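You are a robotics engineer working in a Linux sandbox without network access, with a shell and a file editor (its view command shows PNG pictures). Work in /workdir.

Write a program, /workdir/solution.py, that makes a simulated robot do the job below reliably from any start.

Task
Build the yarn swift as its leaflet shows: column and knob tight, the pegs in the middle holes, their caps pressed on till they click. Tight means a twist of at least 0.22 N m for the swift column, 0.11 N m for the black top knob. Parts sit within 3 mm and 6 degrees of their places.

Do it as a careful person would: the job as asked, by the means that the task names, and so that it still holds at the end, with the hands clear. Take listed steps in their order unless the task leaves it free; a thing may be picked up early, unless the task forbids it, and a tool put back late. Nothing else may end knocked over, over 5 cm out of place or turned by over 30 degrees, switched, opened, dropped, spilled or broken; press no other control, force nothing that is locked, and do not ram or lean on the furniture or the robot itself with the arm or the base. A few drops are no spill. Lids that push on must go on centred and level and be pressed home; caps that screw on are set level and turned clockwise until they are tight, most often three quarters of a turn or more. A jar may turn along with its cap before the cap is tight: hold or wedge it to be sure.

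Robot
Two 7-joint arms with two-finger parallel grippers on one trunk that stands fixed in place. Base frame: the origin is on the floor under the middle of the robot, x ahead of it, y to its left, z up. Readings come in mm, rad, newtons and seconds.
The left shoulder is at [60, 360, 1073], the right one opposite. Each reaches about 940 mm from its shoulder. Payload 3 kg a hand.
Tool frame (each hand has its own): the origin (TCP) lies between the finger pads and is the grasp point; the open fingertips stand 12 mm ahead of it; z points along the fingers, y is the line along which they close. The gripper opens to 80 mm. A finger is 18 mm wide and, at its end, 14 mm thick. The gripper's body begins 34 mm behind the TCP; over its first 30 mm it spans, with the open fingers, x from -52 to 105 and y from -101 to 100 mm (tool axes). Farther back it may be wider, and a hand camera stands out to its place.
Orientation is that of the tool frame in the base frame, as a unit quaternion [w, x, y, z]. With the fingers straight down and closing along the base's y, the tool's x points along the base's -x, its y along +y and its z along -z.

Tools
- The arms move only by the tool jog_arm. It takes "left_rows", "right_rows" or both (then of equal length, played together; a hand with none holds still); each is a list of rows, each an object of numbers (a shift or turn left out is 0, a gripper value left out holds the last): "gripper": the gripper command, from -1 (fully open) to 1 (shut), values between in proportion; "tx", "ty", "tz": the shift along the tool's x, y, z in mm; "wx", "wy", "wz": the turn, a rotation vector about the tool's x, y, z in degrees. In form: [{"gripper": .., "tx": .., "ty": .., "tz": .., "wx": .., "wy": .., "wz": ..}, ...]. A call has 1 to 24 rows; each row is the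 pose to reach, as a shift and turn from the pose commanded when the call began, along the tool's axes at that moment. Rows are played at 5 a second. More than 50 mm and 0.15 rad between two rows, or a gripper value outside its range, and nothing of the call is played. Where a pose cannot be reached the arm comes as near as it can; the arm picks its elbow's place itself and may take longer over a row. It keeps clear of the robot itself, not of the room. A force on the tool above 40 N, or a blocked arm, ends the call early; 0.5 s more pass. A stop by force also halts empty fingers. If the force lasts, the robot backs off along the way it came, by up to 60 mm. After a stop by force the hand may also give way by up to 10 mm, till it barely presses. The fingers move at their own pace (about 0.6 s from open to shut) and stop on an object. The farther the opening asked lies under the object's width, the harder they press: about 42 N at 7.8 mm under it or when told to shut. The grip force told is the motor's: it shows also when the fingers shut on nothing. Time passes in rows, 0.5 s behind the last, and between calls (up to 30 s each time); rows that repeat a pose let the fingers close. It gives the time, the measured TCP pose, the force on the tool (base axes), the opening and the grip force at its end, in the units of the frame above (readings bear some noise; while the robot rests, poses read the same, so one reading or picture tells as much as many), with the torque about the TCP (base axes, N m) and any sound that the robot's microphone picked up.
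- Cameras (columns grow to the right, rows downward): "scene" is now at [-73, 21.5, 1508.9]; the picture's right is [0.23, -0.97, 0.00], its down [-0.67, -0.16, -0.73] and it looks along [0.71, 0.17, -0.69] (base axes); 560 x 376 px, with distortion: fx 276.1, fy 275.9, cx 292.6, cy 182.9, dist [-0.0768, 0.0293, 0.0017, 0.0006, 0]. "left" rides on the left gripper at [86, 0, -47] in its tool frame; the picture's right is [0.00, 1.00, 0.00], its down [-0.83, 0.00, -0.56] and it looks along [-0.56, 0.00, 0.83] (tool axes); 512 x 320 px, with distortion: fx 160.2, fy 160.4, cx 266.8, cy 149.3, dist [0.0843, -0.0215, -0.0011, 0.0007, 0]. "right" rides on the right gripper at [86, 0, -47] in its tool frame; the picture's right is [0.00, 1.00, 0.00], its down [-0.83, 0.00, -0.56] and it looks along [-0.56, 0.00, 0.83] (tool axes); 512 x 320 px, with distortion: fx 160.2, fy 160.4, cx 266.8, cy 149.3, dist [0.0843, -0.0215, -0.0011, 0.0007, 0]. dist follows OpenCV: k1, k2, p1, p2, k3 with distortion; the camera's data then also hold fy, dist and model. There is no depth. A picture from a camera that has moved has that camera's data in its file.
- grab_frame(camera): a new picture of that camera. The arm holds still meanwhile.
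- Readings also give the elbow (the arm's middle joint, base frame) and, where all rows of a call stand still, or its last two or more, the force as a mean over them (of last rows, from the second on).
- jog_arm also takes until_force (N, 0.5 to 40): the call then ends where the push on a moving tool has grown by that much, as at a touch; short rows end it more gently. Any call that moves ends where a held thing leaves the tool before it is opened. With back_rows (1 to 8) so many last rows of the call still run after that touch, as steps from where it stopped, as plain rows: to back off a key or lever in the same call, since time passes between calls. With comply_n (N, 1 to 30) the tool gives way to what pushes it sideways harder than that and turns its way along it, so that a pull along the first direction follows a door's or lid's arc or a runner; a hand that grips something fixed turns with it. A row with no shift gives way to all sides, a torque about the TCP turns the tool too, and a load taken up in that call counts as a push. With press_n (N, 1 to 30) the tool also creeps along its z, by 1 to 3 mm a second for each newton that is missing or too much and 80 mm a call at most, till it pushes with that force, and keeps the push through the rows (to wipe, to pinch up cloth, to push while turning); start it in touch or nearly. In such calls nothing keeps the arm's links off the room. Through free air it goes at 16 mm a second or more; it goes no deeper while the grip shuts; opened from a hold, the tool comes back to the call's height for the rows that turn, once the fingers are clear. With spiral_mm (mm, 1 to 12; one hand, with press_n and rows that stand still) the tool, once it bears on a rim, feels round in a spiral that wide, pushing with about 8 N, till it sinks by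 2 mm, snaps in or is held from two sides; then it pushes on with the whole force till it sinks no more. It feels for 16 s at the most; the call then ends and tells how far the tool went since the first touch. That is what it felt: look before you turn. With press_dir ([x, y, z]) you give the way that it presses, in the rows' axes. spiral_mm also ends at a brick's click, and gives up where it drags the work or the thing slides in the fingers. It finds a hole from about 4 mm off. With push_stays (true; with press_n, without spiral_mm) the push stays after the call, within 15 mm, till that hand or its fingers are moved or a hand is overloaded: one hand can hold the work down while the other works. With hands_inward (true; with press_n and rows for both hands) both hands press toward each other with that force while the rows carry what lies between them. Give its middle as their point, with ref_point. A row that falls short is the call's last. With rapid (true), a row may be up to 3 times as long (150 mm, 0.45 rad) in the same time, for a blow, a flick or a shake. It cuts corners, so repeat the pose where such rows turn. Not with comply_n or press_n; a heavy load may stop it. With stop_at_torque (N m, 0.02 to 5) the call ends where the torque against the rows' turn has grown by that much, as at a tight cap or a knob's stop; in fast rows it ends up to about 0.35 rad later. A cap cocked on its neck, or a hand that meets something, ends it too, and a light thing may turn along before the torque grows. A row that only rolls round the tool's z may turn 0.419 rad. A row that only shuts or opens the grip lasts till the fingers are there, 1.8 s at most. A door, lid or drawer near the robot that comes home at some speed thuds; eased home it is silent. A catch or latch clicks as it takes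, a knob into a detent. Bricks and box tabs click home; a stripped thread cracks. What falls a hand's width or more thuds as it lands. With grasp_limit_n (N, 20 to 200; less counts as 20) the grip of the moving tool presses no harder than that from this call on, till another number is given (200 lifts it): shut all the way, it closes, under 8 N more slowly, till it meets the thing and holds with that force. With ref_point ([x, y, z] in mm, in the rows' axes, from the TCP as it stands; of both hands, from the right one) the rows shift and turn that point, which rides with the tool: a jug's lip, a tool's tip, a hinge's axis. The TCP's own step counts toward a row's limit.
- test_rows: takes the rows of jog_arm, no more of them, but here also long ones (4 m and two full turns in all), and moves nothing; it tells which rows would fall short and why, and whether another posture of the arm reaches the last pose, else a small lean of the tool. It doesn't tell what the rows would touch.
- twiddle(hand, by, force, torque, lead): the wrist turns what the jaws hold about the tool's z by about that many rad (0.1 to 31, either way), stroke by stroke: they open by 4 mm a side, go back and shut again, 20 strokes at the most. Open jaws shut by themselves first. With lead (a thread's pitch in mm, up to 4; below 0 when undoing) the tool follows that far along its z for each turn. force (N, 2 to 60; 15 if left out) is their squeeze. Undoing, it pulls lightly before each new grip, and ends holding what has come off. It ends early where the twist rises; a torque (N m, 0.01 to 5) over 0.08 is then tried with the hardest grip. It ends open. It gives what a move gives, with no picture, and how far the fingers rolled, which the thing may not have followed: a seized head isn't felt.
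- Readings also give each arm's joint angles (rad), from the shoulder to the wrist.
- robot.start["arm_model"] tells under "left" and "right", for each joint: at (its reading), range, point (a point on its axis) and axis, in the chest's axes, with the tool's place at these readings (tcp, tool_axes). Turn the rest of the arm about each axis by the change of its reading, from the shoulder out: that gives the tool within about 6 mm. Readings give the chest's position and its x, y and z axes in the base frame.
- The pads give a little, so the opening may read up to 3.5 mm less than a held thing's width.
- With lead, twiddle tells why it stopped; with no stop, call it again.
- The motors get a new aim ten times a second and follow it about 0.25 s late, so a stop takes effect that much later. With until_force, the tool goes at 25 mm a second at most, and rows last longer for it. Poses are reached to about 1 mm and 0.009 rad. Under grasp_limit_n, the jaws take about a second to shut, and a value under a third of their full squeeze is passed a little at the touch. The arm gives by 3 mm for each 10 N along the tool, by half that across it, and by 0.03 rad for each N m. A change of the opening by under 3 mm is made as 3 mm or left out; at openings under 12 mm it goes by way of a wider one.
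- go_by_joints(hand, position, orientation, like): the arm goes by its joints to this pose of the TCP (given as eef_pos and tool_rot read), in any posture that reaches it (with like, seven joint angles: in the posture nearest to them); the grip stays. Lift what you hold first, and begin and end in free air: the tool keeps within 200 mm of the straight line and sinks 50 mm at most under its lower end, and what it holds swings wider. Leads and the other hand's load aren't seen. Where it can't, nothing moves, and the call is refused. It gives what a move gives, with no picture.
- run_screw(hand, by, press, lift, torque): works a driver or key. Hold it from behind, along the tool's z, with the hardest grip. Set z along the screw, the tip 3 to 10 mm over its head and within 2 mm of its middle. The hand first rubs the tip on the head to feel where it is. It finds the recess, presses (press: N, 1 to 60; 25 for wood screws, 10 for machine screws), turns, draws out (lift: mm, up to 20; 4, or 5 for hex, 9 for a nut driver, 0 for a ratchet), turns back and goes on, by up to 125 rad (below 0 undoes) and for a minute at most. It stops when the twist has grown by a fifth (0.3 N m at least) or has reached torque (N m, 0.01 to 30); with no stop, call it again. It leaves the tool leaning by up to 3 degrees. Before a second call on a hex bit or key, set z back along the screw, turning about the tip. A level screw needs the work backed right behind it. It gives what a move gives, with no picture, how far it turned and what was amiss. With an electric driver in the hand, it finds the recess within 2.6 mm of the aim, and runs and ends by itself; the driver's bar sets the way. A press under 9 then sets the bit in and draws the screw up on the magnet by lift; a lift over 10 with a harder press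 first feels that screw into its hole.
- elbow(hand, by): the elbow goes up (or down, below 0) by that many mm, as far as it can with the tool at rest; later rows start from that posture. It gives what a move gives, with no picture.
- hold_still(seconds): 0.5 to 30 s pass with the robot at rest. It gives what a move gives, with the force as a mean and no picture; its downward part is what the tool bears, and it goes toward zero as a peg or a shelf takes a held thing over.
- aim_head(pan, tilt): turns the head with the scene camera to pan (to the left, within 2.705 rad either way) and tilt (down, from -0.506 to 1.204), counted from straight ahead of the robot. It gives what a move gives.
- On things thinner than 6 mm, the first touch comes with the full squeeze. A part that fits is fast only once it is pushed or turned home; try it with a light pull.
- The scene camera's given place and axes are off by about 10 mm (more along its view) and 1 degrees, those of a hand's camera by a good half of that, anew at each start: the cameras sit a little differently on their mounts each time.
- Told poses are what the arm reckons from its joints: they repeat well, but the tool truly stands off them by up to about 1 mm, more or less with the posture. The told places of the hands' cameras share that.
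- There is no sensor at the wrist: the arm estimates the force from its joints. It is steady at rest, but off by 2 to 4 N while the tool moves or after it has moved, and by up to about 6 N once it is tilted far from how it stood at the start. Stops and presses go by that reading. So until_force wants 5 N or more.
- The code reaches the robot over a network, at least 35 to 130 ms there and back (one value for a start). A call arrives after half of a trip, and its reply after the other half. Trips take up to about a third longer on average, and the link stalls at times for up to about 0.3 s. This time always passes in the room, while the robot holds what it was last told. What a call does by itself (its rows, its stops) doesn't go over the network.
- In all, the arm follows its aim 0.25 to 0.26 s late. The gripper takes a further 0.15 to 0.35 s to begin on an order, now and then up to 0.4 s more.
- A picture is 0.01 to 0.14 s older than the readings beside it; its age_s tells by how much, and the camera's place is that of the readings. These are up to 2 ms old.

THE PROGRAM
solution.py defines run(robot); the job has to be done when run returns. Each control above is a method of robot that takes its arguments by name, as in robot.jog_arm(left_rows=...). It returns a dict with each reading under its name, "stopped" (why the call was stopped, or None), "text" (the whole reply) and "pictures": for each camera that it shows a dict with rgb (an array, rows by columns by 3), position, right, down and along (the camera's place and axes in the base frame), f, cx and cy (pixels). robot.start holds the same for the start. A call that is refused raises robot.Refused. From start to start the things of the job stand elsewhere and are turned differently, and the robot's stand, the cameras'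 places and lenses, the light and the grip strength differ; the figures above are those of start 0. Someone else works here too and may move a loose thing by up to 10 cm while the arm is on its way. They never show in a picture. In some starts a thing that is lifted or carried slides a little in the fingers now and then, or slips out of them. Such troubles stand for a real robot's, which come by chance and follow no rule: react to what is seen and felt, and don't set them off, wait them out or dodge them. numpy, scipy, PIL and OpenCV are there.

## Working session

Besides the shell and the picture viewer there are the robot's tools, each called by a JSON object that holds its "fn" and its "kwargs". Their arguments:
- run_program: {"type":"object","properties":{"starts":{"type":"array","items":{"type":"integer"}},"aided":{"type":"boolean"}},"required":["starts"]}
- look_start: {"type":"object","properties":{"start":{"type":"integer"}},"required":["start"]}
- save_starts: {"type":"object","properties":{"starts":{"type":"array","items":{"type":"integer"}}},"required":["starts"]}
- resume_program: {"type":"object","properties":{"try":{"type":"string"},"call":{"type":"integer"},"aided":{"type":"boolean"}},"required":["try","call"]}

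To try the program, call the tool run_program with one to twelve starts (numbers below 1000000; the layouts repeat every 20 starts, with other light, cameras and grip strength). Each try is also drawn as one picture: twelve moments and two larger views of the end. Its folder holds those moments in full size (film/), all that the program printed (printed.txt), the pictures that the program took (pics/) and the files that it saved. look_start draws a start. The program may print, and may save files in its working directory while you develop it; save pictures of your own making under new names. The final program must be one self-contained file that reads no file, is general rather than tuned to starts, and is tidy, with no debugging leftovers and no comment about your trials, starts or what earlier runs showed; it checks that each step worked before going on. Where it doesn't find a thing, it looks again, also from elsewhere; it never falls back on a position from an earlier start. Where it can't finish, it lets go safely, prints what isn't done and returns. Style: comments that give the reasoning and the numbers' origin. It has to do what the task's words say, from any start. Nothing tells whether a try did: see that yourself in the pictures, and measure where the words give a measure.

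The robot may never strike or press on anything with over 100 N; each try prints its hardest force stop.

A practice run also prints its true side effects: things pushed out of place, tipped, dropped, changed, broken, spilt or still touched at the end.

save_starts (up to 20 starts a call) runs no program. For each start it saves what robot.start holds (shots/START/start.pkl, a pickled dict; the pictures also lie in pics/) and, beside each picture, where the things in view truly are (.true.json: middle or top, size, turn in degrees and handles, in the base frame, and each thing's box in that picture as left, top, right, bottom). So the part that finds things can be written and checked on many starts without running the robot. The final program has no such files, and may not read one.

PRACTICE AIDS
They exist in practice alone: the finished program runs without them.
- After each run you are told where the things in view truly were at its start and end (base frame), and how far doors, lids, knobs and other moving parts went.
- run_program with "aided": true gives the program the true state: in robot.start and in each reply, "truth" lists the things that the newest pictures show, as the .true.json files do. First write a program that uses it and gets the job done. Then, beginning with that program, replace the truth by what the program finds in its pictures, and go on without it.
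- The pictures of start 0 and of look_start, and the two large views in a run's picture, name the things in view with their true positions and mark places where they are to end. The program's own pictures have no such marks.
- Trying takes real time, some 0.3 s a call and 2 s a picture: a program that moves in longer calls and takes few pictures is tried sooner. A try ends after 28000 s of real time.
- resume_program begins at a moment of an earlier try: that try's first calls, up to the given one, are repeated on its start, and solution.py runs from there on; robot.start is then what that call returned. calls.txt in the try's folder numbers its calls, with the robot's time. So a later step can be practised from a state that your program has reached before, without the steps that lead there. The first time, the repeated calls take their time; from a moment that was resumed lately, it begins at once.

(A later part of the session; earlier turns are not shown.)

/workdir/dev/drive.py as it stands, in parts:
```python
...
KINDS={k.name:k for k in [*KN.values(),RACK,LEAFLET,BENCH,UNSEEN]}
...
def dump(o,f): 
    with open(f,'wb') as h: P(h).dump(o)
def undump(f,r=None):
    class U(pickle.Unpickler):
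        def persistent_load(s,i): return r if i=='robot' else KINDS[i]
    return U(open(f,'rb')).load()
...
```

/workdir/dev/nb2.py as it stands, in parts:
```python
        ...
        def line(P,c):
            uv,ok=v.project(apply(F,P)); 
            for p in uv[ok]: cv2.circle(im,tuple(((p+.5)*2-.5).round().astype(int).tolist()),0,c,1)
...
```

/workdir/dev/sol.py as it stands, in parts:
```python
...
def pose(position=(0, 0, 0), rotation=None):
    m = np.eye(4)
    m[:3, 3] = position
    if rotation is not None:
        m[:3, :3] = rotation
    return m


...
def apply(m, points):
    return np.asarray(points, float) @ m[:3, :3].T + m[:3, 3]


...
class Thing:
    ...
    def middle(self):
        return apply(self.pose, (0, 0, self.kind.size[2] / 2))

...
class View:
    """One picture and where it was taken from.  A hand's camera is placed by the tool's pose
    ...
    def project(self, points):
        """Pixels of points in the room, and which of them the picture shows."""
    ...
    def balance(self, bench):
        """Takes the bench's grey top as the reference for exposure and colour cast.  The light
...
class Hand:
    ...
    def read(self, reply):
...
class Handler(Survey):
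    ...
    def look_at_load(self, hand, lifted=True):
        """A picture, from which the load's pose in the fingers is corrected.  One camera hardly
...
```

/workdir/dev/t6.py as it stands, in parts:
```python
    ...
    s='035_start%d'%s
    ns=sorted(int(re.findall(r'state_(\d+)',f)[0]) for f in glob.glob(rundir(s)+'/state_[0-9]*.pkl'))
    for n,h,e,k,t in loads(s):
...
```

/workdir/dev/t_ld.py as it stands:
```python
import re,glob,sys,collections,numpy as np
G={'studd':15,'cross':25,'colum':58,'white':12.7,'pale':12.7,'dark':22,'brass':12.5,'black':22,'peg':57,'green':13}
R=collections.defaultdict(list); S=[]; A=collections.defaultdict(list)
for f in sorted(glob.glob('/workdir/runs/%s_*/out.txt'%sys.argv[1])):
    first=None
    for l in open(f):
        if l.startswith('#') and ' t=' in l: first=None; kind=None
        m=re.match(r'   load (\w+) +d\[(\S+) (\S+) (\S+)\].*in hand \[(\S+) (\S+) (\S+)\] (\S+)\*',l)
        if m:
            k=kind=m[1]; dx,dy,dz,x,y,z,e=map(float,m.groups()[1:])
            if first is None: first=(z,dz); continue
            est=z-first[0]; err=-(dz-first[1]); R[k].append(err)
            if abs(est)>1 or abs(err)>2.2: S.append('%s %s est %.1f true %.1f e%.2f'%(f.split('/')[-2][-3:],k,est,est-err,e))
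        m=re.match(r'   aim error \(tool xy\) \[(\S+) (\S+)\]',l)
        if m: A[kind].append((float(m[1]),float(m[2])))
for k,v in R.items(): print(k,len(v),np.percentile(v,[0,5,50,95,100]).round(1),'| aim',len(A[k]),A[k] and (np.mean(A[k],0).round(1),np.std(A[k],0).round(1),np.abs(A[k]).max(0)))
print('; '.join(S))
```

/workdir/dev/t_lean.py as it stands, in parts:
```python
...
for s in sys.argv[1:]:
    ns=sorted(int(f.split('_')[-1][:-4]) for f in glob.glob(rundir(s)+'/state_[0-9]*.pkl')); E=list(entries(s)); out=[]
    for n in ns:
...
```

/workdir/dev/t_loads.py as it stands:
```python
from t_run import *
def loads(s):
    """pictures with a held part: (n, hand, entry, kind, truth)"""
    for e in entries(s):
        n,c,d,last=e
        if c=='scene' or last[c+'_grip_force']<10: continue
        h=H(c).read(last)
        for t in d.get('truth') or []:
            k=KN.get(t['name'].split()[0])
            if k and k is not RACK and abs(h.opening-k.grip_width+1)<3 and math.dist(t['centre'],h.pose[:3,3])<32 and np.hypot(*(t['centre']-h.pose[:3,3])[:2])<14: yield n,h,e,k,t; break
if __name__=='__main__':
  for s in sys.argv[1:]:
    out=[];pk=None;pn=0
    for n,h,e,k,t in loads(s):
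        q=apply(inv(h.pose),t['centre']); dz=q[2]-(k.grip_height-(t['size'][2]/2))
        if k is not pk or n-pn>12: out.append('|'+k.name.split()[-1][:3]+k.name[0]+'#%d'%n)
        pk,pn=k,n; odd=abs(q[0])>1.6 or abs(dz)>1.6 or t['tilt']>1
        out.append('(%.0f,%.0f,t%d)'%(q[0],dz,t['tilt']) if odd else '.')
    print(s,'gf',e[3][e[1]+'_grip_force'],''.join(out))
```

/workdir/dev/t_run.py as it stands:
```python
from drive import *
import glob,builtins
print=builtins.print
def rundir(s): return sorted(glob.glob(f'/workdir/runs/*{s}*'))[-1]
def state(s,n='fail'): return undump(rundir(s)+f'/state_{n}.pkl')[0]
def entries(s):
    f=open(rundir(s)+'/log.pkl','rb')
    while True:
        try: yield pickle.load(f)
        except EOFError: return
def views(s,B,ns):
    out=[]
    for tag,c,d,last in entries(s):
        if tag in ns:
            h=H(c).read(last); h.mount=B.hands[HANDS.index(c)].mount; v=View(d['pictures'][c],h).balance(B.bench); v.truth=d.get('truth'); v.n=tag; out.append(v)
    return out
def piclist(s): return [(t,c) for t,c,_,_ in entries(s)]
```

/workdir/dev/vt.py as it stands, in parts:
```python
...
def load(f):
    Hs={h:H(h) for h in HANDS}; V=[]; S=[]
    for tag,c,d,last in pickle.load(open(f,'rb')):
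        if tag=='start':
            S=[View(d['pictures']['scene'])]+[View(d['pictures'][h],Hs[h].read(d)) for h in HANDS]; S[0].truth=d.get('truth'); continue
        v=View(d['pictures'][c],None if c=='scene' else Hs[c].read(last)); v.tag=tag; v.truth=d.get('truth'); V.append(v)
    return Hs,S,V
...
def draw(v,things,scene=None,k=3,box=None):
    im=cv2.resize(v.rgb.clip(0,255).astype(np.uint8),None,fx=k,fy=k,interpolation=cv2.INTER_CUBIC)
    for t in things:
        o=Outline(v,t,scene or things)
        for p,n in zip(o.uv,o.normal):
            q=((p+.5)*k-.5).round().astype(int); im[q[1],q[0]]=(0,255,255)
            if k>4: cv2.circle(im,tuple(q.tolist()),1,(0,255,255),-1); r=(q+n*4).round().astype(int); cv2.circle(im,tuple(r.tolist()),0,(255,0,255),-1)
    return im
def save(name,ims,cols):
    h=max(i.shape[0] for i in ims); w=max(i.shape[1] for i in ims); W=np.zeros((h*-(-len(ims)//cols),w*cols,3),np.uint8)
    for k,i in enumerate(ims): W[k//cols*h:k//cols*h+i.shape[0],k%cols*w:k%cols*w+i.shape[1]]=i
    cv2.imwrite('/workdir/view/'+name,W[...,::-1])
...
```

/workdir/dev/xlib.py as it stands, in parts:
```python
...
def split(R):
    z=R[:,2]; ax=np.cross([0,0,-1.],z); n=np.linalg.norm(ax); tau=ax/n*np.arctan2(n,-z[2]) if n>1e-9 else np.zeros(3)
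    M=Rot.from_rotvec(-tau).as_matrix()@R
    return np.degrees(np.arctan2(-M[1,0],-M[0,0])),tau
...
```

```bash
cd /workdir/dev; cat vt.py rec.py; ls ../runs | tail -32 | tr '\n' ' '; du -sh ../runs; df -h /workdir | tail -1; OMP_NUM_THREADS=1 python3 t_ld.py 038
```

```text
# vision test helpers
import sys,time,pickle
sys.path.insert(0,'/workdir/dev')
from sol import *
np.set_printoptions(precision=2,suppress=True,linewidth=170)
KN={'studded':STUDDED_FOOT,'cross':CROSS_FOOT,'white':RING,'brass':WASHER,'pale':PALE_ARM,'dark':DARK_ARM,'skein':PEG,'swift':COLUMN,'black':KNOB,'green':CAP}
class H:
    def __init__(s,name): s.name=name; s.mount=NOMINAL_MOUNT.copy(); s.load=None
    def read(s,d):
        h=s.name; q=d[h+'_tool_rot']; s.pose=pose(d[h+'_eef_pos'],Rotation.from_quat([*q[1:],q[0]]).as_matrix()); s.opening=d[h+'_opening']; return s
def load(f):
    Hs={h:H(h) for h in HANDS}; V=[]; S=[]
    for tag,c,d,last in pickle.load(open(f,'rb')):
        if tag=='start':
            S=[View(d['pictures']['scene'])]+[View(d['pictures'][h],Hs[h].read(d)) for h in HANDS]; S[0].truth=d.get('truth'); continue
        v=View(d['pictures'][c],None if c=='scene' else Hs[c].read(last)); v.tag=tag; v.truth=d.get('truth'); V.append(v)
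    return Hs,S,V
def true_things(*truths):
    out=[]
    for T in truths:
        for t in T or []:
            k=KN.get(t['name'].split()[0])
            if k is None: continue
            p=flat(*t['centre'][:2],t['yaw']*DEG,t['foot_top_z'][0])
            if not any(o.kind is k and apart(o.pose,p)<6 for o in out): out.append(Thing(k,p))
    return out
def rack_of(things):
    P=np.array([t.place for t in things if t.kind is PEG]); d=P[P[:,0].argmax()]-P[P[:,0].argmin()]
    return Thing(RACK,flat(*P.mean(0)[:2],math.atan2(d[1],d[0])))
def draw(v,things,scene=None,k=3,box=None):
    im=cv2.resize(v.rgb.clip(0,255).astype(np.uint8),None,fx=k,fy=k,interpolation=cv2.INTER_CUBIC)
    for t in things:
        o=Outline(v,t,scene or things)
        for p,n in zip(o.uv,o.normal):
            q=((p+.5)*k-.5).round().astype(int); im[q[1],q[0]]=(0,255,255)
            if k>4: cv2.circle(im,tuple(q.tolist()),1,(0,255,255),-1); r=(q+n*4).round().astype(int); cv2.circle(im,tuple(r.tolist()),0,(255,0,255),-1)
    return im
def save(name,ims,cols):
    h=max(i.shape[0] for i in ims); w=max(i.shape[1] for i in ims); W=np.zeros((h*-(-len(ims)//cols),w*cols,3),np.uint8)
    for k,i in enumerate(ims): W[k//cols*h:k//cols*h+i.shape[0],k%cols*w:k%cols*w+i.shape[1]]=i
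    cv2.imwrite('/workdir/view/'+name,W[...,::-1])
FLAT=np.array([5,5,0,0,0,3*DEG])
def mount_err(h): return np.r_[h.mount[:3,3]-NOMINAL_MOUNT[:3,3],rotvec(inv(NOMINAL_MOUNT)@h.mount)/DEG]
# recording wrapper around the robot (dev only)
import pickle,time,builtins,cv2
class Rec:
    def __init__(s,robot):
        s._r=robot; s.start=robot.start; s.last=robot.start; s.Refused=robot.Refused; s.n=0; s.truth=[]; s.all={}; s.f=open('log.pkl','wb')
    def __getattr__(s,n):
        def f(**k):
            d=getattr(s._r,n)(**k); s.n+=1
            if n=='grab_frame':
                pickle.dump((s.n,k['camera'],dict(d),{a:b for a,b in s.last.items() if a!='pictures'}),s.f); s.f.flush(); s.truth=d.get('truth') or []
                for i,t in enumerate(s.truth): s.all[t['name']]=t
            else: s.last=d
            return d
        return f
035_start161 035_start163 035_start164 035_start165 035_start166 035_start167 035_start169 035_start170 035_start173 036_start162 036_start168 036_start171 036_start172 036_start174 036_start175 036_start176 036_start177 036_start178 036_start179 037_start104 037_start111 037_start119 038_start162 038_start168 038_start171 038_start172 038_start174 038_start175 038_start176 038_start177 038_start178 038_start179 7.8G	../runs
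/dev/vda        252G  9.6G   72G  12% /
cross 22 [-1.3 -1.2 -0.3  0.4  0.5] | aim 10 (array([-0.9, -0.2]), array([0.4, 0.4]), array([1.6, 1. ]))
colum 29 [-1.1 -1.1 -0.2  0.3  0.5] | aim 10 (array([-0.4, -0.2]), array([0.8, 0.4]), array([1.3, 1.1]))
brass 28 [-0.7 -0.6  0.   0.4  0.7] | aim 10 (array([ 0.2, -0.1]), array([0.8, 0.4]), array([1.6, 0.8]))
black 28 [-1.1 -1.  -0.2  0.6  1. ] | aim 10 (array([-0.3,  0. ]), array([0.4, 0.5]), array([0.9, 1.1]))
green 95 [-1.5 -0.5  0.3  1.1  5.6] | aim 33 (array([0.4, 0.1]), array([1. , 0.5]), array([2.6, 1. ]))
studd 11 [-1.1 -1.1 -0.6 -0.2  0. ] | aim 0 []
white 21 [-0.7 -0.7 -0.1  0.6  0.7] | aim 10 (array([ 0.2, -0.1]), array([0.6, 0.4]), array([1.2, 0.9]))
pale 22 [-2.5 -2.1 -0.9  0.3  0.8] | aim 10 (array([-0.1, -0.5]), array([0.8, 0.3]), array([1.6, 1.1]))
dark 20 [-1.7 -1.3 -0.6  0.1  0.4] | aim 10 (array([ 0.1, -0.2]), array([0.7, 0.4]), array([1.2, 1.1]))
peg 95 [-1.4 -0.9  0.1  3.7 29.3] | aim 47 (array([0.4, 0.1]), array([1.3, 0.8]), array([3.6, 1.8]))
162 pale est -0.2 true 2.3 e0.68; 168 pale est 3.1 true 4.1 e0.75; 168 pale est 5.6 true 6.0 e0.76; 171 peg est 8.9 true 9.3 e0.63; 171 peg est 20.5 true 8.7 e0.45; 171 peg est 18.3 true 19.3 e0.70; 171 peg est 18.3 true 19.7 e0.55; 174 brass est 2.6 true 1.9 e0.64; 174 peg est 3.1 true -0.2 e0.52; 174 peg est 3.1 true 0.5 e0.46; 174 green est 2.6 true 0.4 e0.35; 174 green est 2.6 true 0.0 e0.37; 174 green est 2.6 true -0.2 e0.27; 175 peg est 1.6 true 0.8 e0.54; 175 peg est 1.6 true 0.0 e0.68; 175 peg est 1.7 true 0.3 e0.54; 175 peg est 1.7 true 0.4 e0.70; 175 peg est 1.7 true 0.1 e0.56; 175 peg est 1.6 true 0.1 e0.55; 175 peg est 2.0 true -0.6 e0.57; 175 peg est 2.0 true 0.0 e0.60; 175 peg est 2.1 true -0.1 e0.58; 175 peg est 2.1 true 0.7 e0.56; 175 peg est 2.1 true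 0.0 e0.58; 176 green est 4.8 true -0.8 e0.50; 176 dark est 3.2 true 3.6 e0.80; 176 dark est 3.3 true 3.2 e0.74; 176 peg est 1.6 true 0.5 e0.63; 177 peg est 29.1 true -0.2 e0.44; 178 peg est 3.1 true -0.1 e0.57; 178 peg est 3.1 true 0.5 e0.58; 178 peg est 3.1 true -0.1 e0.58; 178 peg est 3.1 true 0.0 e0.60; 178 peg est 3.1 true 0.2 e0.57; 178 peg est 3.1 true 0.4 e0.63; 178 peg est 29.3 true 25.3 e0.61; 178 peg est 29.2 true 25.8 e0.61; 178 peg est 29.2 true 25.4 e0.56; 178 peg est 29.2 true 25.5 e0.64; 178 peg est 0.1 true -7.3 e0.65
```

```bash
cd /workdir/dev; cat > t_pg.py <<'E'
from t_loads import *
s=sys.argv[1]; kind={'peg':PEG,'cap':CAP}[sys.argv[2]]; lo,hi=int(sys.argv[3]),int(sys.argv[4])
ims=[]
for n,h,e,k,t in loads(s):
    if k is kind and lo<=n<=hi:
        rgb=e[2]['pictures'][e[1]]['rgb']; im=cv2.resize(rgb[110:320,196:336],None,fx=2.5,fy=2.5,interpolation=cv2.INTER_CUBIC)
        q=apply(inv(h.pose),t['centre']); dz=q[2]-(k.grip_height-(t['size'][2]/2))
        cv2.putText(im,'#%d dz%.0f'%(n,dz),(5,20),0,0.7,(255,0,255),2); ims.append(im)
print(len(ims)); save('pg.png',ims[:10],5)
E
OMP_NUM_THREADS=1 python3 t_pg.py 038_start177 peg 0 2000
```

```text
12
```

View /workdir/view/pg.png

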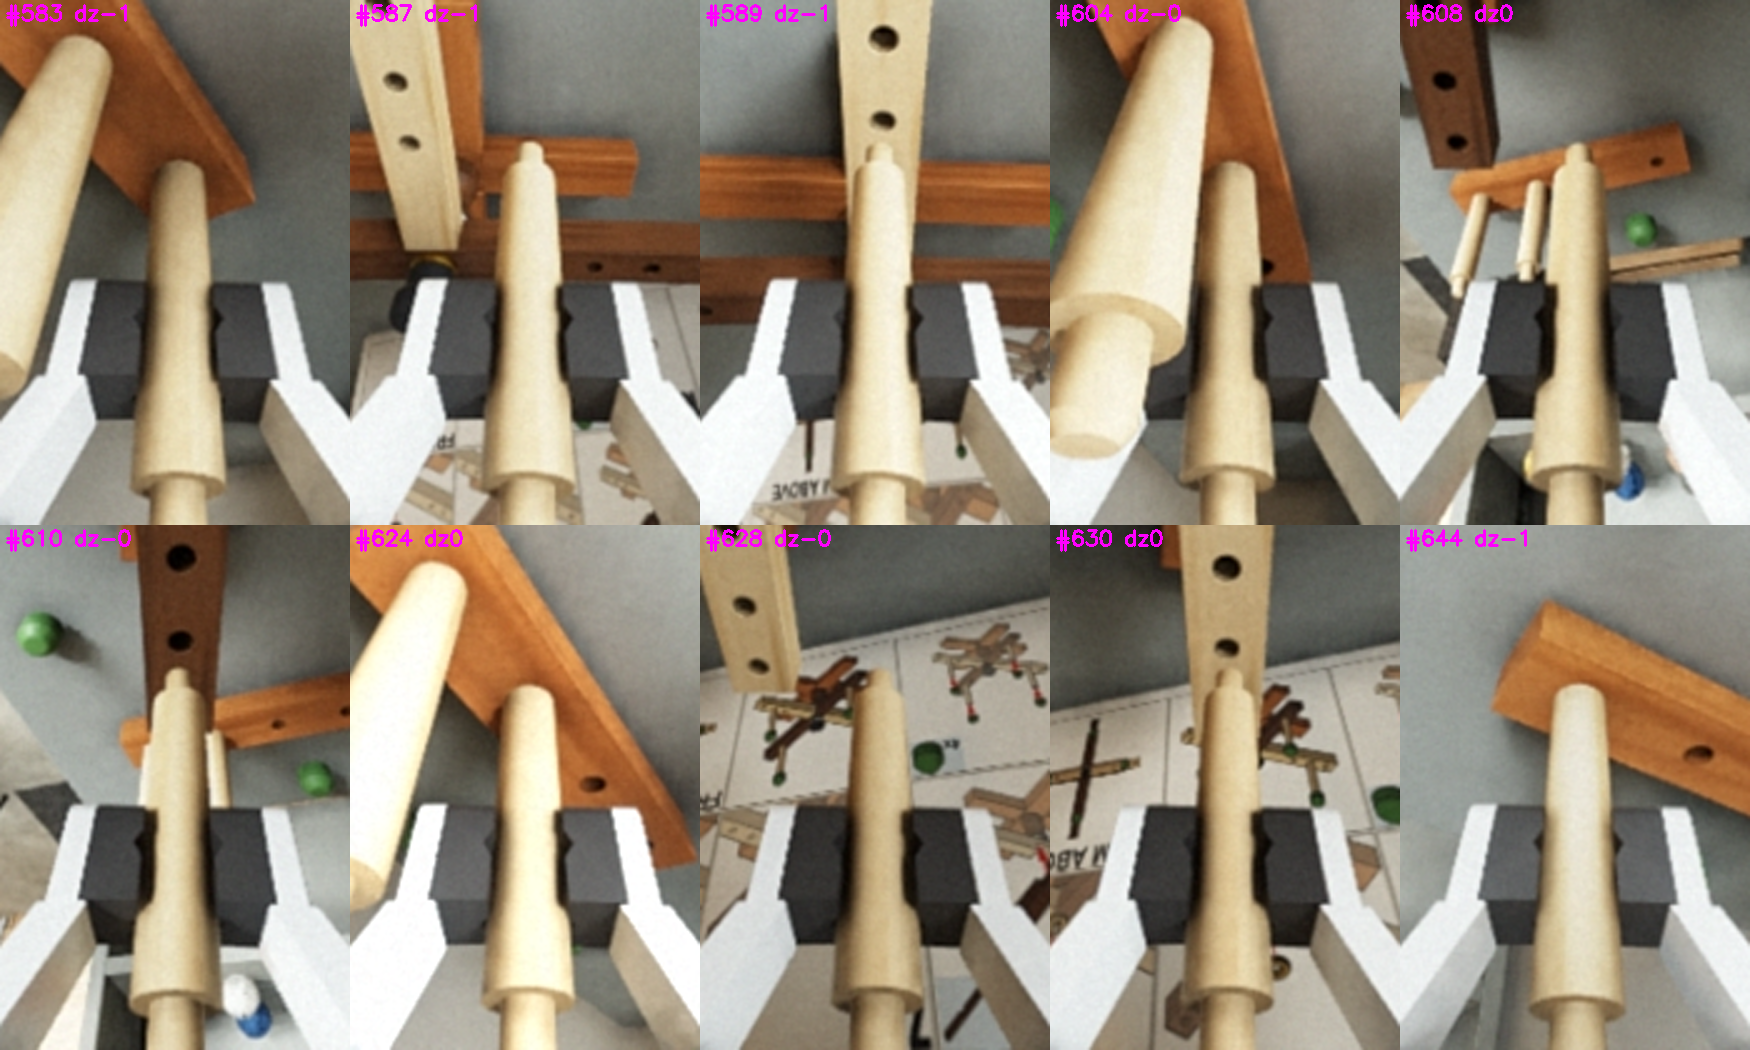

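```bash
cd /workdir/dev; cat > t_pg.py <<'E'
from t_loads import *
kind={'peg':PEG,'cap':CAP}[sys.argv[1]]; least=float(sys.argv[2])
ims=[]
for s in sys.argv[3:]:
  for e in entries(s):
    n,c,d,last=e
    if c=='scene' or last[c+'_grip_force']<10: continue
    h=H(c).read(last)
    for t in d.get('truth') or []:
      if KN.get(t['name'].split()[0]) is kind and math.dist(t['centre'],h.pose[:3,3])<55 and np.hypot(*(t['centre']-h.pose[:3,3])[:2])<10:
        rgb=d['pictures'][c]['rgb']; im=cv2.resize(rgb[110:320,196:336],None,fx=2.5,fy=2.5,interpolation=cv2.INTER_CUBIC)
        q=apply(inv(h.pose),t['centre']); dz=q[2]-(kind.grip_height-(t['size'][2]/2))
        cv2.putText(im,'%s#%d dz%.0f x%.1f t%d'%(s[-3:],n,dz,q[0],t['tilt']),(5,20),0,0.7,(255,0,255),2)
        if abs(dz)>=least: ims.append(im)
print(len(ims)); save('pg.png',ims[:10],5)
E
OMP_NUM_THREADS=1 python3 t_pg.py peg 3 038_start171 038_start178
```

```text
9
```

View /workdir/view/pg.png

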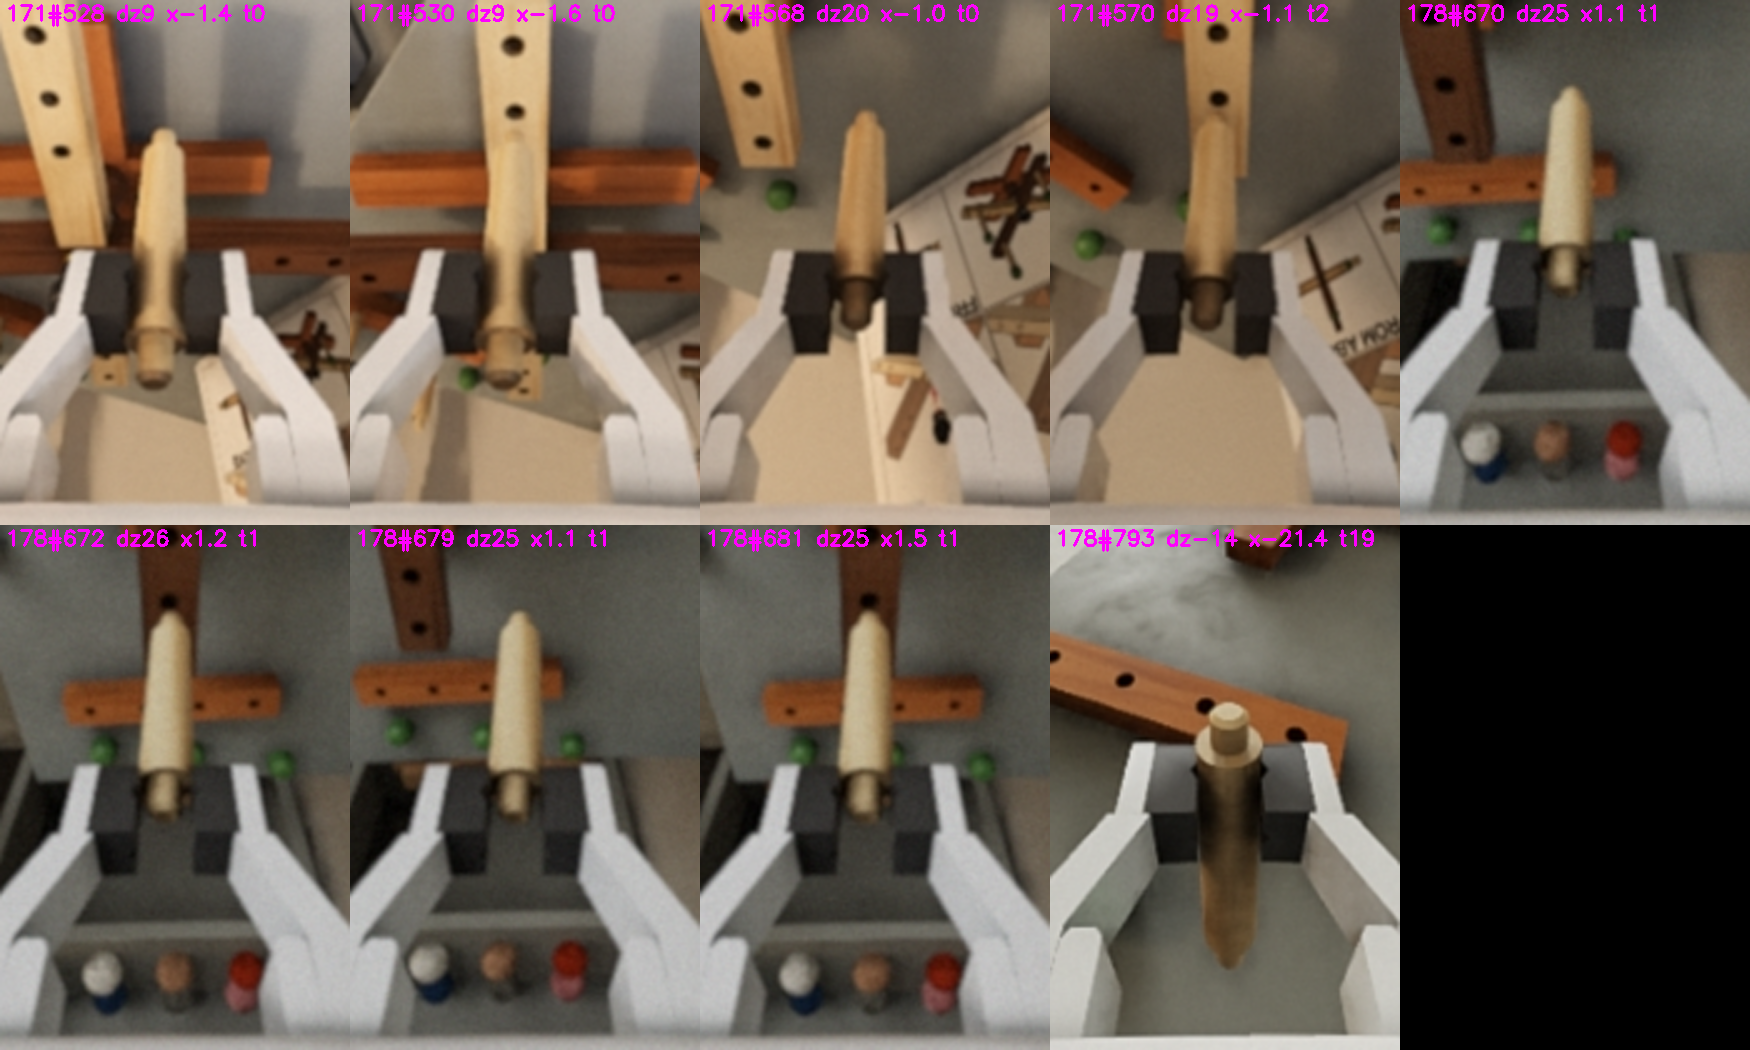

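```bash
cd /workdir/dev; cat > mk_held.py <<'E'
# dataset of takes: reference picture + later pictures, with the true pose in the hand
from t_run import *
import re
out=[]
for d in sorted(glob.glob('/workdir/runs/03[6-9]_start*')+glob.glob('/workdir/runs/04*_start*')):
    s=d.split('/')[-1]
    states=sorted((int(re.findall(r'state_(\d+)',f)[0]),f) for f in glob.glob(d+'/state_[0-9]*.pkl'))
    if len(states)<3: continue
    cur=None; k=0; B=None
    for n,c,e,last in entries(s):
        if c=='scene' or n<states[1][0]: continue
        while k+1<len(states) and states[k+1][0]<n: k+=1; B=None
        if last[c+'_grip_force']<10: continue
        if B is None: B=undump(states[k][1])[0]
        h=H(c).read(last); h.mount=B.hands[HANDS.index(c)].mount
        for t in e.get('truth') or []:
            K=KN.get(t['name'].split()[0])
            if K and abs(h.opening-K.grip_width+1)<3.5 and math.dist(t['centre'],h.pose[:3,3])<55 and np.hypot(*(t['centre']-h.pose[:3,3])[:2])<8 and h.pose[2,2]<-.999 and t['tilt']<5:
                if cur is None or cur['step']!=k: cur=dict(run=s,step=k,kind=K.name,pics=[],bench=(B.bench.frame,B.bench.leaflet.pose),things=[(x.kind.name,x.pose) for x in B.things]); out.append(cur)
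                cur['pics'].append(dict(n=n,c=c,pic=e['pictures'][c],pose=h.pose,opening=h.opening,mount=h.mount,t=t)); break
out=[o for o in out if len(o['pics'])>1 and len(o['pics'])<10]
pickle.dump(out,open('/workdir/dev/held.pkl','wb'))
import collections; print(collections.Counter(o['kind'] for o in out))
E
time OMP_NUM_THREADS=1 python3 mk_held.py; ls -la held.pkl; OMP_NUM_THREADS=1 python3 t_pg.py cap 0 038_start174 038_start176
```

```text
Counter({'green cap': 48, 'peg': 39, 'brass washer': 25, 'cross foot': 25, 'studded foot': 22, 'column': 21, 'black knob': 16, 'pale arm': 14, 'dark arm': 12, 'white ring': 12})
-rw-r--r-- 1 agent agent 320884533 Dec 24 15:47 held.pkl
31
real	0m30.263s
user	0m1.789s
sys	0m27.358s
```

View /workdir/view/pg.png

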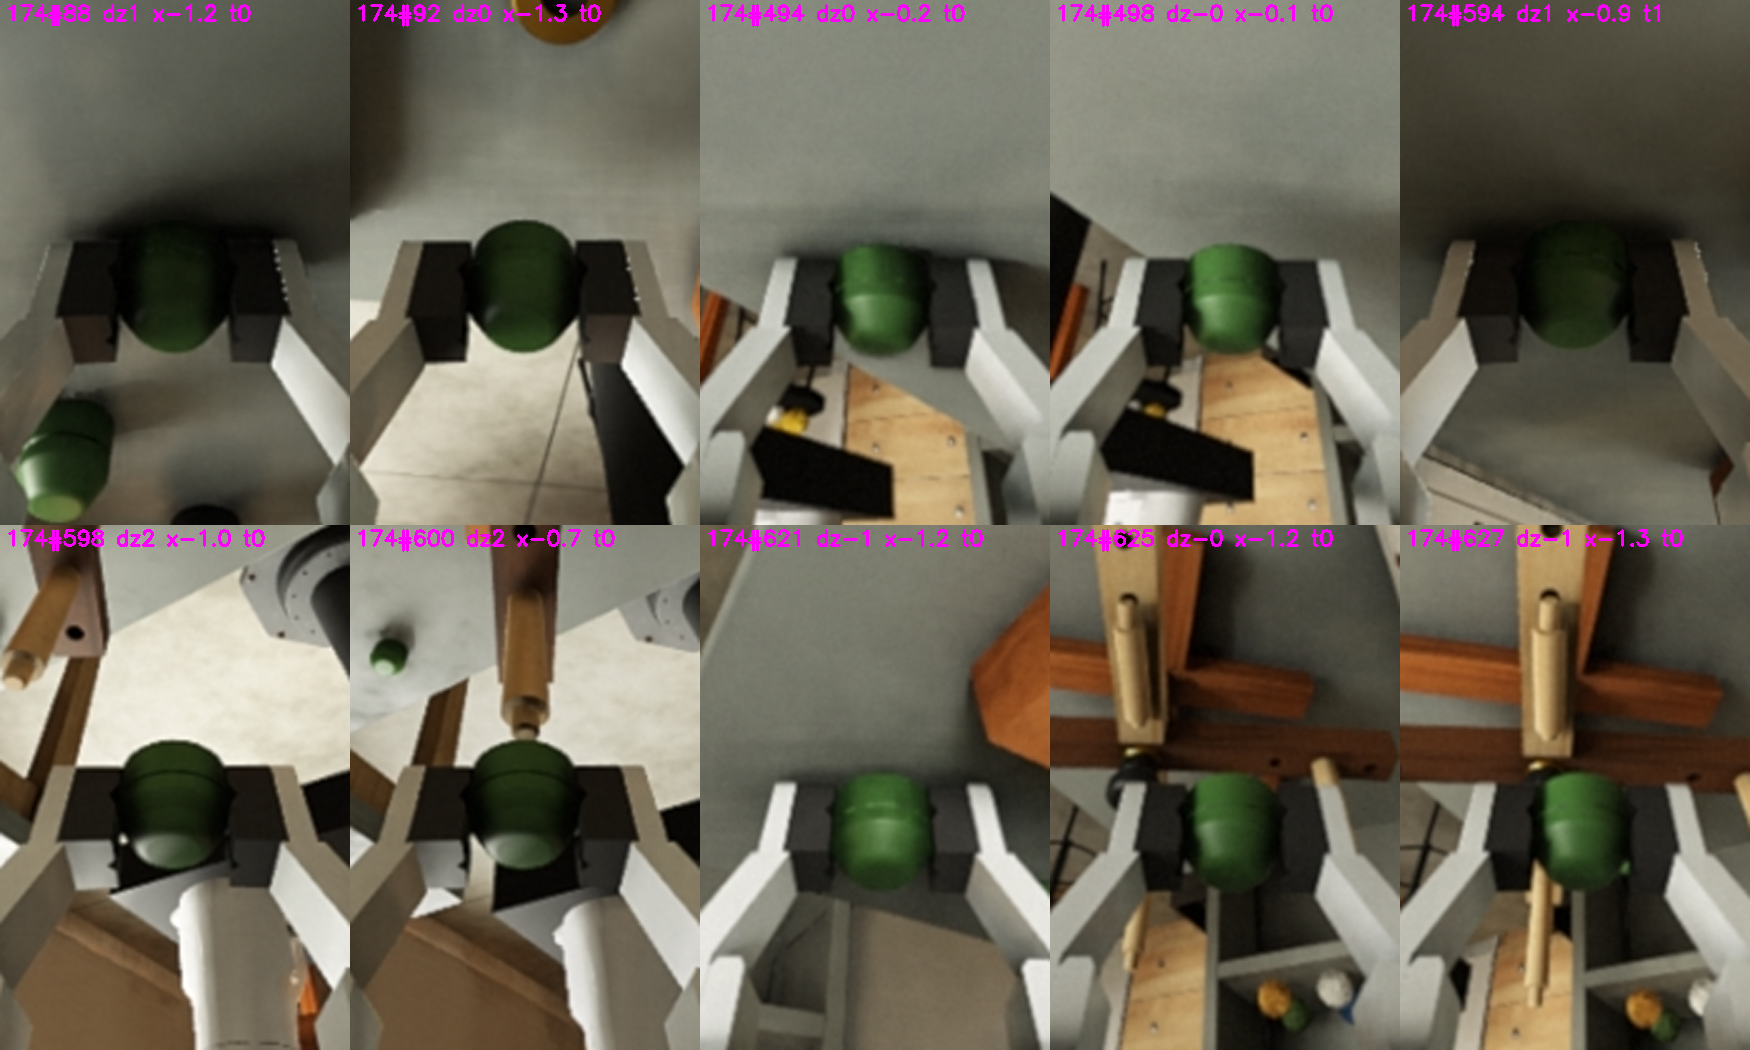

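```bash
cd /workdir/dev; cat > t_held.py <<'E'
from t_run import *
import collections,functools
KINDS2={k.name:k for k in KINDS.values()}
D=pickle.load(open('/workdir/dev/held.pkl','rb'))
@functools.cache
def bench_of(i):
    fr,lp=D[i]['bench']; b=type('B',(),{})(); b.frame=fr; b.leaflet=Thing(LEAFLET,lp); return b
class FH:
    def __init__(s,p): s.set(p); s.load=None; s.name=p['c']
    def set(s,p): s.pose=p['pose']; s.opening=p['opening']; s.mount=p['mount']; s.p=p
    def check_load(s): pass
class FB(Builder):
    def __init__(s,i): s.bench=bench_of(i); s.things=[]
    def look(s,h): return View(h.p['pic'],h).balance(s.bench)
def true_in_hand(p,K):
    t=p['t']; q=apply(inv(p['pose']),[*t['centre'][:2],t['foot_top_z'][0]]); return q
def trial(kinds,show=1.5,dx=0,only=None):
    R=collections.defaultdict(list); rng=np.random.default_rng(0)
    for i,o in enumerate(D):
        K=KINDS2[o['kind']]
        if K not in kinds or only and not only(o): continue
        B=FB(i); p=o['pics'][0]; h=FH(p); q=true_in_hand(p,K); z0=q[2]
        if p['t']['foot_top_z'][0]>753: continue
        zt=p['pose'][2,3]-(751 if K is PEG else 745)
        h.load=Thing(K,pose((q[0]+rng.normal()*0.8+dx,0,zt),DOWN)); line=[]; bad=False
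        for j,p in enumerate(o['pics']):
            h.set(p); B.look_at_load(h,lifted=j>0); q=true_in_hand(p,K); e=h.load.pose[:3,3]-q
            if j: R[K.name].append(e); bad|=abs(e[2])>show or abs(e[0])>show*1.3
            line.append('#%d s%.1f ex%.1f ez%.1f'%(p['n'],q[2]-z0,e[0],e[2]))
        if bad: print(o['run'][-3:],K.name,' | '.join(line))
    for k,v in R.items(): v=np.array(v); print(k,len(v),'x',v[:,0].mean().round(2),v[:,0].std().round(2),np.abs(v[:,0]).max().round(1),'y',v[:,1].std().round(2),'z',np.percentile(v[:,2],[0,5,50,95,100]).round(1))
if __name__=='__main__': trial([KN[k] for k in sys.argv[1:]] or list(KN.values()),2.0)
E
time OMP_NUM_THREADS=1 python3 t_held.py
```

```text
162 cross foot #217 s0.0 ex0.0 ez-0.1 | #221 s1.4 ex0.3 ez-1.5 | #223 s37.6 ex-0.2 ez-37.6
168 cross foot #276 s0.0 ex1.0 ez-0.1 | #280 s0.1 ex0.2 ez-0.3 | #282 s36.5 ex-0.3 ez-36.6
171 cross foot #195 s0.0 ex0.9 ez-0.0 | #199 s0.6 ex0.3 ez-0.6 | #201 s37.5 ex-0.6 ez-37.5
172 cross foot #189 s0.0 ex0.3 ez-0.2 | #193 s1.2 ex0.1 ez-1.5 | #195 s37.0 ex0.3 ez-37.3
174 cross foot #149 s0.0 ex-0.3 ez-0.2 | #153 s1.3 ex-0.2 ez-1.5 | #155 s36.8 ex0.3 ez-32.1
175 cross foot #144 s0.0 ex1.5 ez-0.1 | #148 s0.9 ex0.9 ez-1.0 | #150 s36.4 ex1.0 ez-36.3
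176 studded foot #127 s0.0 ex1.1 ez-0.1 | #131 s0.2 ex3.1 ez-0.4
176 cross foot #157 s0.0 ex-0.9 ez-0.2 | #161 s-0.2 ex-0.8 ez-0.1 | #163 s36.1 ex0.9 ez-36.6
177 cross foot #174 s0.0 ex0.8 ez-0.1 | #178 s1.0 ex0.3 ez-1.0 | #180 s38.0 ex-1.3 ez-38.0
178 cross foot #148 s0.0 ex-1.2 ez0.1 | #153 s0.7 ex0.7 ez-0.6 | #155 s36.9 ex-1.4 ez-36.8
179 cross foot #173 s0.0 ex-0.4 ez-0.1 | #177 s1.0 ex1.1 ez-1.1 | #179 s37.6 ex-0.5 ez-37.7
162 cross foot #283 s0.0 ex0.1 ez-0.0 | #287 s-0.1 ex0.5 ez0.0 | #289 s37.3 ex-0.2 ez-37.4
162 pale arm #516 s0.0 ex-0.9 ez-0.0 | #520 s1.9 ex-0.2 ez-2.1 | #522 s2.3 ex-0.4 ez-2.6
162 dark arm #539 s0.0 ex0.9 ez-0.2 | #543 s0.5 ex0.1 ez-0.7 | #545 s33.6 ex0.1 ez-33.9
168 cross foot #191 s0.0 ex1.1 ez-0.0 | #195 s-0.0 ex0.2 ez0.1 | #197 s36.5 ex-0.5 ez-36.3
168 dark arm #406 s0.0 ex-0.7 ez-0.0 | #410 s0.8 ex-0.6 ez-0.8 | #412 s33.2 ex-0.2 ez-33.2
168 peg #639 s0.0 ex-2.3 ez-0.0 | #643 s0.2 ex-2.0 ez2.6 | #645 s0.8 ex-2.6 ez2.0
168 green cap #780 s0.0 ex-3.2 ez-0.0 | #784 s-0.3 ex-2.5 ez2.5 | #786 s-0.6 ex-3.2 ez2.8
171 cross foot #143 s0.0 ex0.2 ez-0.1 | #147 s0.6 ex-0.2 ez-0.7 | #149 s37.4 ex-1.0 ez-37.5
171 dark arm #355 s0.0 ex0.4 ez-0.2 | #359 s1.1 ex0.0 ez-1.5 | #361 s33.7 ex0.4 ez-34.2
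171 peg #523 s0.0 ex-0.5 ez-0.0 | #528 s9.3 ex0.5 ez-0.5 | #530 s8.7 ex2.7 ez12.0
172 cross foot #161 s0.0 ex0.2 ez0.0 | #165 s-0.1 ex0.8 ez0.1 | #167 s37.7 ex0.1 ez-37.7
172 dark arm #376 s0.0 ex0.9 ez-0.1 | #380 s0.1 ex0.6 ez-0.3 | #382 s33.6 ex0.1 ez-33.8
172 peg #618 s0.0 ex-0.2 ez-0.2 | #622 s0.3 ex-2.4 ez2.3 | #624 s-0.1 ex-2.6 ez2.7
172 green cap #658 s0.0 ex-2.4 ez-0.0 | #662 s-0.7 ex-2.3 ez2.9 | #664 s0.0 ex-2.6 ez2.2
174 cross foot #124 s0.0 ex-0.1 ez-0.2 | #128 s-0.4 ex0.2 ez0.2 | #130 s36.5 ex-1.2 ez-36.7
174 dark arm #326 s0.0 ex0.2 ez-0.2 | #330 s0.1 ex-0.1 ez-0.5 | #332 s32.7 ex0.7 ez-33.4
174 green cap #621 s0.0 ex-2.2 ez-0.0 | #625 s0.3 ex-2.6 ez-0.4 | #627 s-0.5 ex-2.7 ez3.0
174 green cap #658 s0.0 ex-1.2 ez-0.0 | #662 s0.4 ex-2.9 ez1.9 | #664 s-0.0 ex-2.1 ez2.3
175 cross foot #162 s0.0 ex0.1 ez-0.2 | #166 s1.0 ex0.7 ez-1.3 | #168 s37.1 ex0.4 ez-37.5
175 dark arm #468 s0.0 ex0.2 ez-0.3 | #473 s-0.3 ex0.7 ez-0.2 | #475 s33.8 ex2.2 ez-34.4
175 peg #674 s0.0 ex-0.9 ez-0.2 | #679 s-0.2 ex-1.1 ez2.5 | #681 s0.1 ex-1.7 ez2.3
175 peg #697 s0.0 ex-0.8 ez0.1 | #701 s-0.1 ex0.0 ez0.1 | #703 s-0.7 ex0.3 ez0.6 | #710 s-0.0 ex-0.7 ez2.2 | #712 s-0.2 ex-0.5 ez2.5 | #719 s0.5 ex-0.0 ez1.7 | #721 s-0.0 ex-0.6 ez2.3
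176 cross foot #178 s0.0 ex-1.1 ez-0.2 | #182 s-0.0 ex-0.9 ez-0.4 | #184 s37.1 ex-1.0 ez-37.6
176 dark arm #394 s0.0 ex-1.0 ez-0.2 | #398 s3.6 ex-1.3 ez-0.6 | #400 s37.2 ex-0.5 ez-34.1
176 green cap #733 s0.0 ex-2.9 ez-0.0 | #739 s-0.5 ex-3.2 ez2.8 | #741 s-1.0 ex-3.5 ez3.4
177 cross foot #209 s0.0 ex-0.3 ez0.1 | #213 s0.9 ex-0.2 ez-0.9 | #215 s37.2 ex0.7 ez-37.3
177 pale arm #386 s0.0 ex0.2 ez-0.1 | #390 s2.0 ex0.1 ez-2.3 | #392 s0.6 ex0.4 ez-1.1
177 dark arm #419 s0.0 ex-0.6 ez-0.0 | #423 s1.3 ex-0.2 ez-1.5 | #425 s34.2 ex0.9 ez-34.5
178 cross foot #141 s0.0 ex0.0 ez-0.0 | #145 s-0.3 ex-0.5 ez0.3 | #147 s37.7 ex0.2 ez-37.8
178 dark arm #421 s0.0 ex0.0 ez-0.1 | #425 s0.7 ex0.1 ez-0.8 | #427 s33.8 ex0.5 ez-33.9
178 peg #666 s0.0 ex-0.6 ez-0.1 | #670 s25.2 ex-2.7 ez3.7 | #672 s25.8 ex-1.9 ez3.1 | #679 s25.4 ex-1.9 ez3.5 | #681 s25.5 ex-2.0 ez3.3
179 cross foot #165 s0.0 ex-0.4 ez-0.1 | #169 s0.6 ex1.9 ez-0.7 | #171 s37.1 ex0.7 ez-37.3
179 dark arm #368 s0.0 ex-0.6 ez-0.2 | #373 s-0.5 ex0.7 ez0.2 | #375 s33.3 ex0.9 ez-33.7
179 green cap #620 s0.0 ex-2.3 ez-0.0 | #624 s-0.3 ex-1.9 ez0.2 | #626 s-0.8 ex-2.2 ez0.7 | #632 s-0.4 ex-2.0 ez0.4 | #634 s-0.6 ex-2.6 ez0.6 | #640 s0.3 ex-2.3 ez-0.3 | #642 s-0.4 ex-3.0 ez0.4
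dark arm 22 x 0.24 0.68 2.2 y 0.4 z [-34.5 -34.3  -1.9  -0.2   0.2]
brass washer 35 x -0.23 0.61 1.3 y 0.38 z [-0.8 -0.6 -0.   0.6  0.7]
cross foot 45 x 0.13 0.76 1.9 y 0.63 z [-38.  -37.7  -1.5   0.1   0.3]
studded foot 22 x -0.46 0.98 3.1 y 0.5 z [-1.3 -1.2 -0.7 -0.1  0. ]
column 40 x 0.15 0.54 1.2 y 0.68 z [-1.2 -1.  -0.2  0.4  0.5]
green cap 88 x -0.6 1.28 3.5 y 0.45 z [-1.5 -0.6  0.3  2.7  3.4]
white ring 22 x 0.1 0.42 1.0 y 0.45 z [-0.7 -0.7 -0.1  0.6  0.7]
pale arm 24 x 0.18 0.61 1.5 y 0.39 z [-2.6 -2.3 -1.2  0.1  0.7]
black knob 26 x 0.24 0.57 1.2 y 0.41 z [-1.3 -1.  -0.3  0.5  0.7]
peg 92 x -0.33 0.96 2.7 y 0.63 z [-1.1 -0.7  0.   2.9 12. ]
real	0m54.727s
user	0m53.053s
sys	0m1.639s
```

```bash
cd /workdir/dev; python3 - <<'E'
import re
s=open('mk_held.py').read()
s=s.replace("if K and abs(","if K and (cur is None or cur['step']!=k or cur['kind']==K.name) and abs(")
open('mk_held.py','w').write(s)
E
OMP_NUM_THREADS=1 python3 mk_held.py; cat > t_h2.py <<'E'
from t_held import *
R=collections.defaultdict(list)
for i,o in enumerate(D):
    K=KINDS2[o['kind']]; B=FB(i); p=o['pics'][0]; h=FH(p)
    if p['t']['foot_top_z'][0]>753: continue
    zt=p['pose'][2,3]-(751 if K is PEG else 745); q0=true_in_hand(p,K); xs=[]
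    if abs(q0[0])>3: continue
    for j,p in enumerate(o['pics'][:3]):
        if abs(true_in_hand(p,K)[2]-q0[2])>1.5: break
        h.set(p); h.load=Thing(K,pose((0,0,zt),DOWN)); B.look_at_load(h,lifted=False); xs.append(h.load.pose[0,3])
    if len(xs)==3: R[K.name].append([q0[0],*xs])
for k,v in R.items():
    v=np.array(v); f=lambda a:'%.1f+-%.1f(%.1f)'%(a.mean(),a.std(),np.abs(a).max())
    print('%-13s'%k,len(v),'true',f(v[:,0]),'| 1st',f(v[:,2]),'| ref-1st',f(v[:,1]-v[:,2]),'| 2nd-1st',f(v[:,3]-v[:,2]),'| 1st-true',f(v[:,2]-v[:,0]))
E
time OMP_NUM_THREADS=1 python3 t_h2.py
```

```text
Counter({'green cap': 48, 'peg': 39, 'brass washer': 25, 'cross foot': 25, 'studded foot': 22, 'column': 21, 'black knob': 16, 'pale arm': 14, 'dark arm': 12, 'white ring': 12})
cross foot    18 true -0.1+-0.8(1.5) | 1st 0.2+-0.5(1.3) | ref-1st -0.1+-0.5(1.2) | 2nd-1st -0.0+-0.2(0.5) | 1st-true 0.2+-0.6(1.6)
column        18 true -0.5+-0.6(1.6) | 1st -0.4+-0.4(1.3) | ref-1st 0.1+-0.2(0.5) | 2nd-1st 0.0+-0.1(0.3) | 1st-true 0.1+-0.5(0.9)
white ring    10 true -0.2+-0.6(1.2) | 1st -0.0+-0.5(1.3) | ref-1st -0.3+-0.2(0.6) | 2nd-1st 0.0+-0.1(0.1) | 1st-true 0.1+-0.4(1.1)
brass washer  9 true -0.2+-0.5(0.7) | 1st -0.1+-0.4(1.0) | ref-1st -0.1+-0.1(0.4) | 2nd-1st -0.0+-0.1(0.2) | 1st-true 0.2+-0.6(0.9)
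black knob    10 true -0.6+-0.4(1.3) | 1st -0.4+-0.4(1.0) | ref-1st 0.2+-0.1(0.4) | 2nd-1st 0.0+-0.1(0.2) | 1st-true 0.3+-0.5(0.9)
peg           36 true -0.0+-1.0(2.7) | 1st -0.3+-0.8(1.9) | ref-1st 0.0+-0.7(2.7) | 2nd-1st -0.0+-0.5(2.0) | 1st-true -0.3+-0.6(1.3)
green cap     33 true -0.8+-0.7(2.3) | 1st -0.6+-0.7(2.6) | ref-1st -0.8+-1.1(3.3) | 2nd-1st 0.0+-0.4(1.6) | 1st-true 0.2+-0.6(1.7)
dark arm      8 true -0.1+-0.7(1.0) | 1st -0.1+-0.3(0.8) | ref-1st -0.1+-0.2(0.6) | 2nd-1st 0.0+-0.1(0.1) | 1st-true -0.0+-0.5(1.0)
pale arm      7 true 0.1+-0.7(1.2) | 1st 0.2+-0.2(0.6) | ref-1st -0.0+-0.1(0.3) | 2nd-1st -0.0+-0.2(0.3) | 1st-true 0.2+-0.6(1.0)
real	0m18.242s
user	0m16.487s
sys	0m1.497s
```

```bash
cd /workdir/dev; cat > t_h3.py <<'E'
from t_held import *
K=KN[sys.argv[1]]; ims=[]; thr=float(sys.argv[2])
def crop(v,txt):
    k=6 if K is CAP else 4; im=draw(v,v.load,k=k); u,w=v.project(v.load[0].middle[None])[0][0]
    a,b=(42,42) if K is CAP else (35,90)
    if K is PEG: w+=20
    im=im[int(max(w-b,0)*k):int((w+b)*k),int((u-a)*k):int((u+a)*k)].copy(); im=(255*(im/255.)**.7).astype(np.uint8); cv2.putText(im,txt,(5,20),0,0.6,(255,0,255),2); return im
for i,o in enumerate(D):
    if KINDS2[o['kind']] is not K: continue
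    B=FB(i); p=o['pics'][0]; h=FH(p)
    if p['t']['foot_top_z'][0]>753: continue
    zt=p['pose'][2,3]-(751 if K is PEG else 745); xs=[]; vs=[]
    for j,p in enumerate(o['pics'][:2]):
        h.set(p); h.load=Thing(K,pose((0,0,zt),DOWN)); vs.append(B.look_at_load(h,lifted=False)); xs.append(h.load.pose[0,3])
    if abs(xs[0]-xs[1])>thr: ims+=[crop(v,'%s #%d x%.1f true%.1f'%(o['run'][-3:],p['n'],x,true_in_hand(p,K)[0])) for v,x,p in zip(vs,xs,o['pics'])]
print(len(ims)); save('pg.png',ims[:8 if K is CAP else 12],4 if K is CAP else 6)
E
OMP_NUM_THREADS=1 python3 t_h3.py green 1.8
```

```text
20
```

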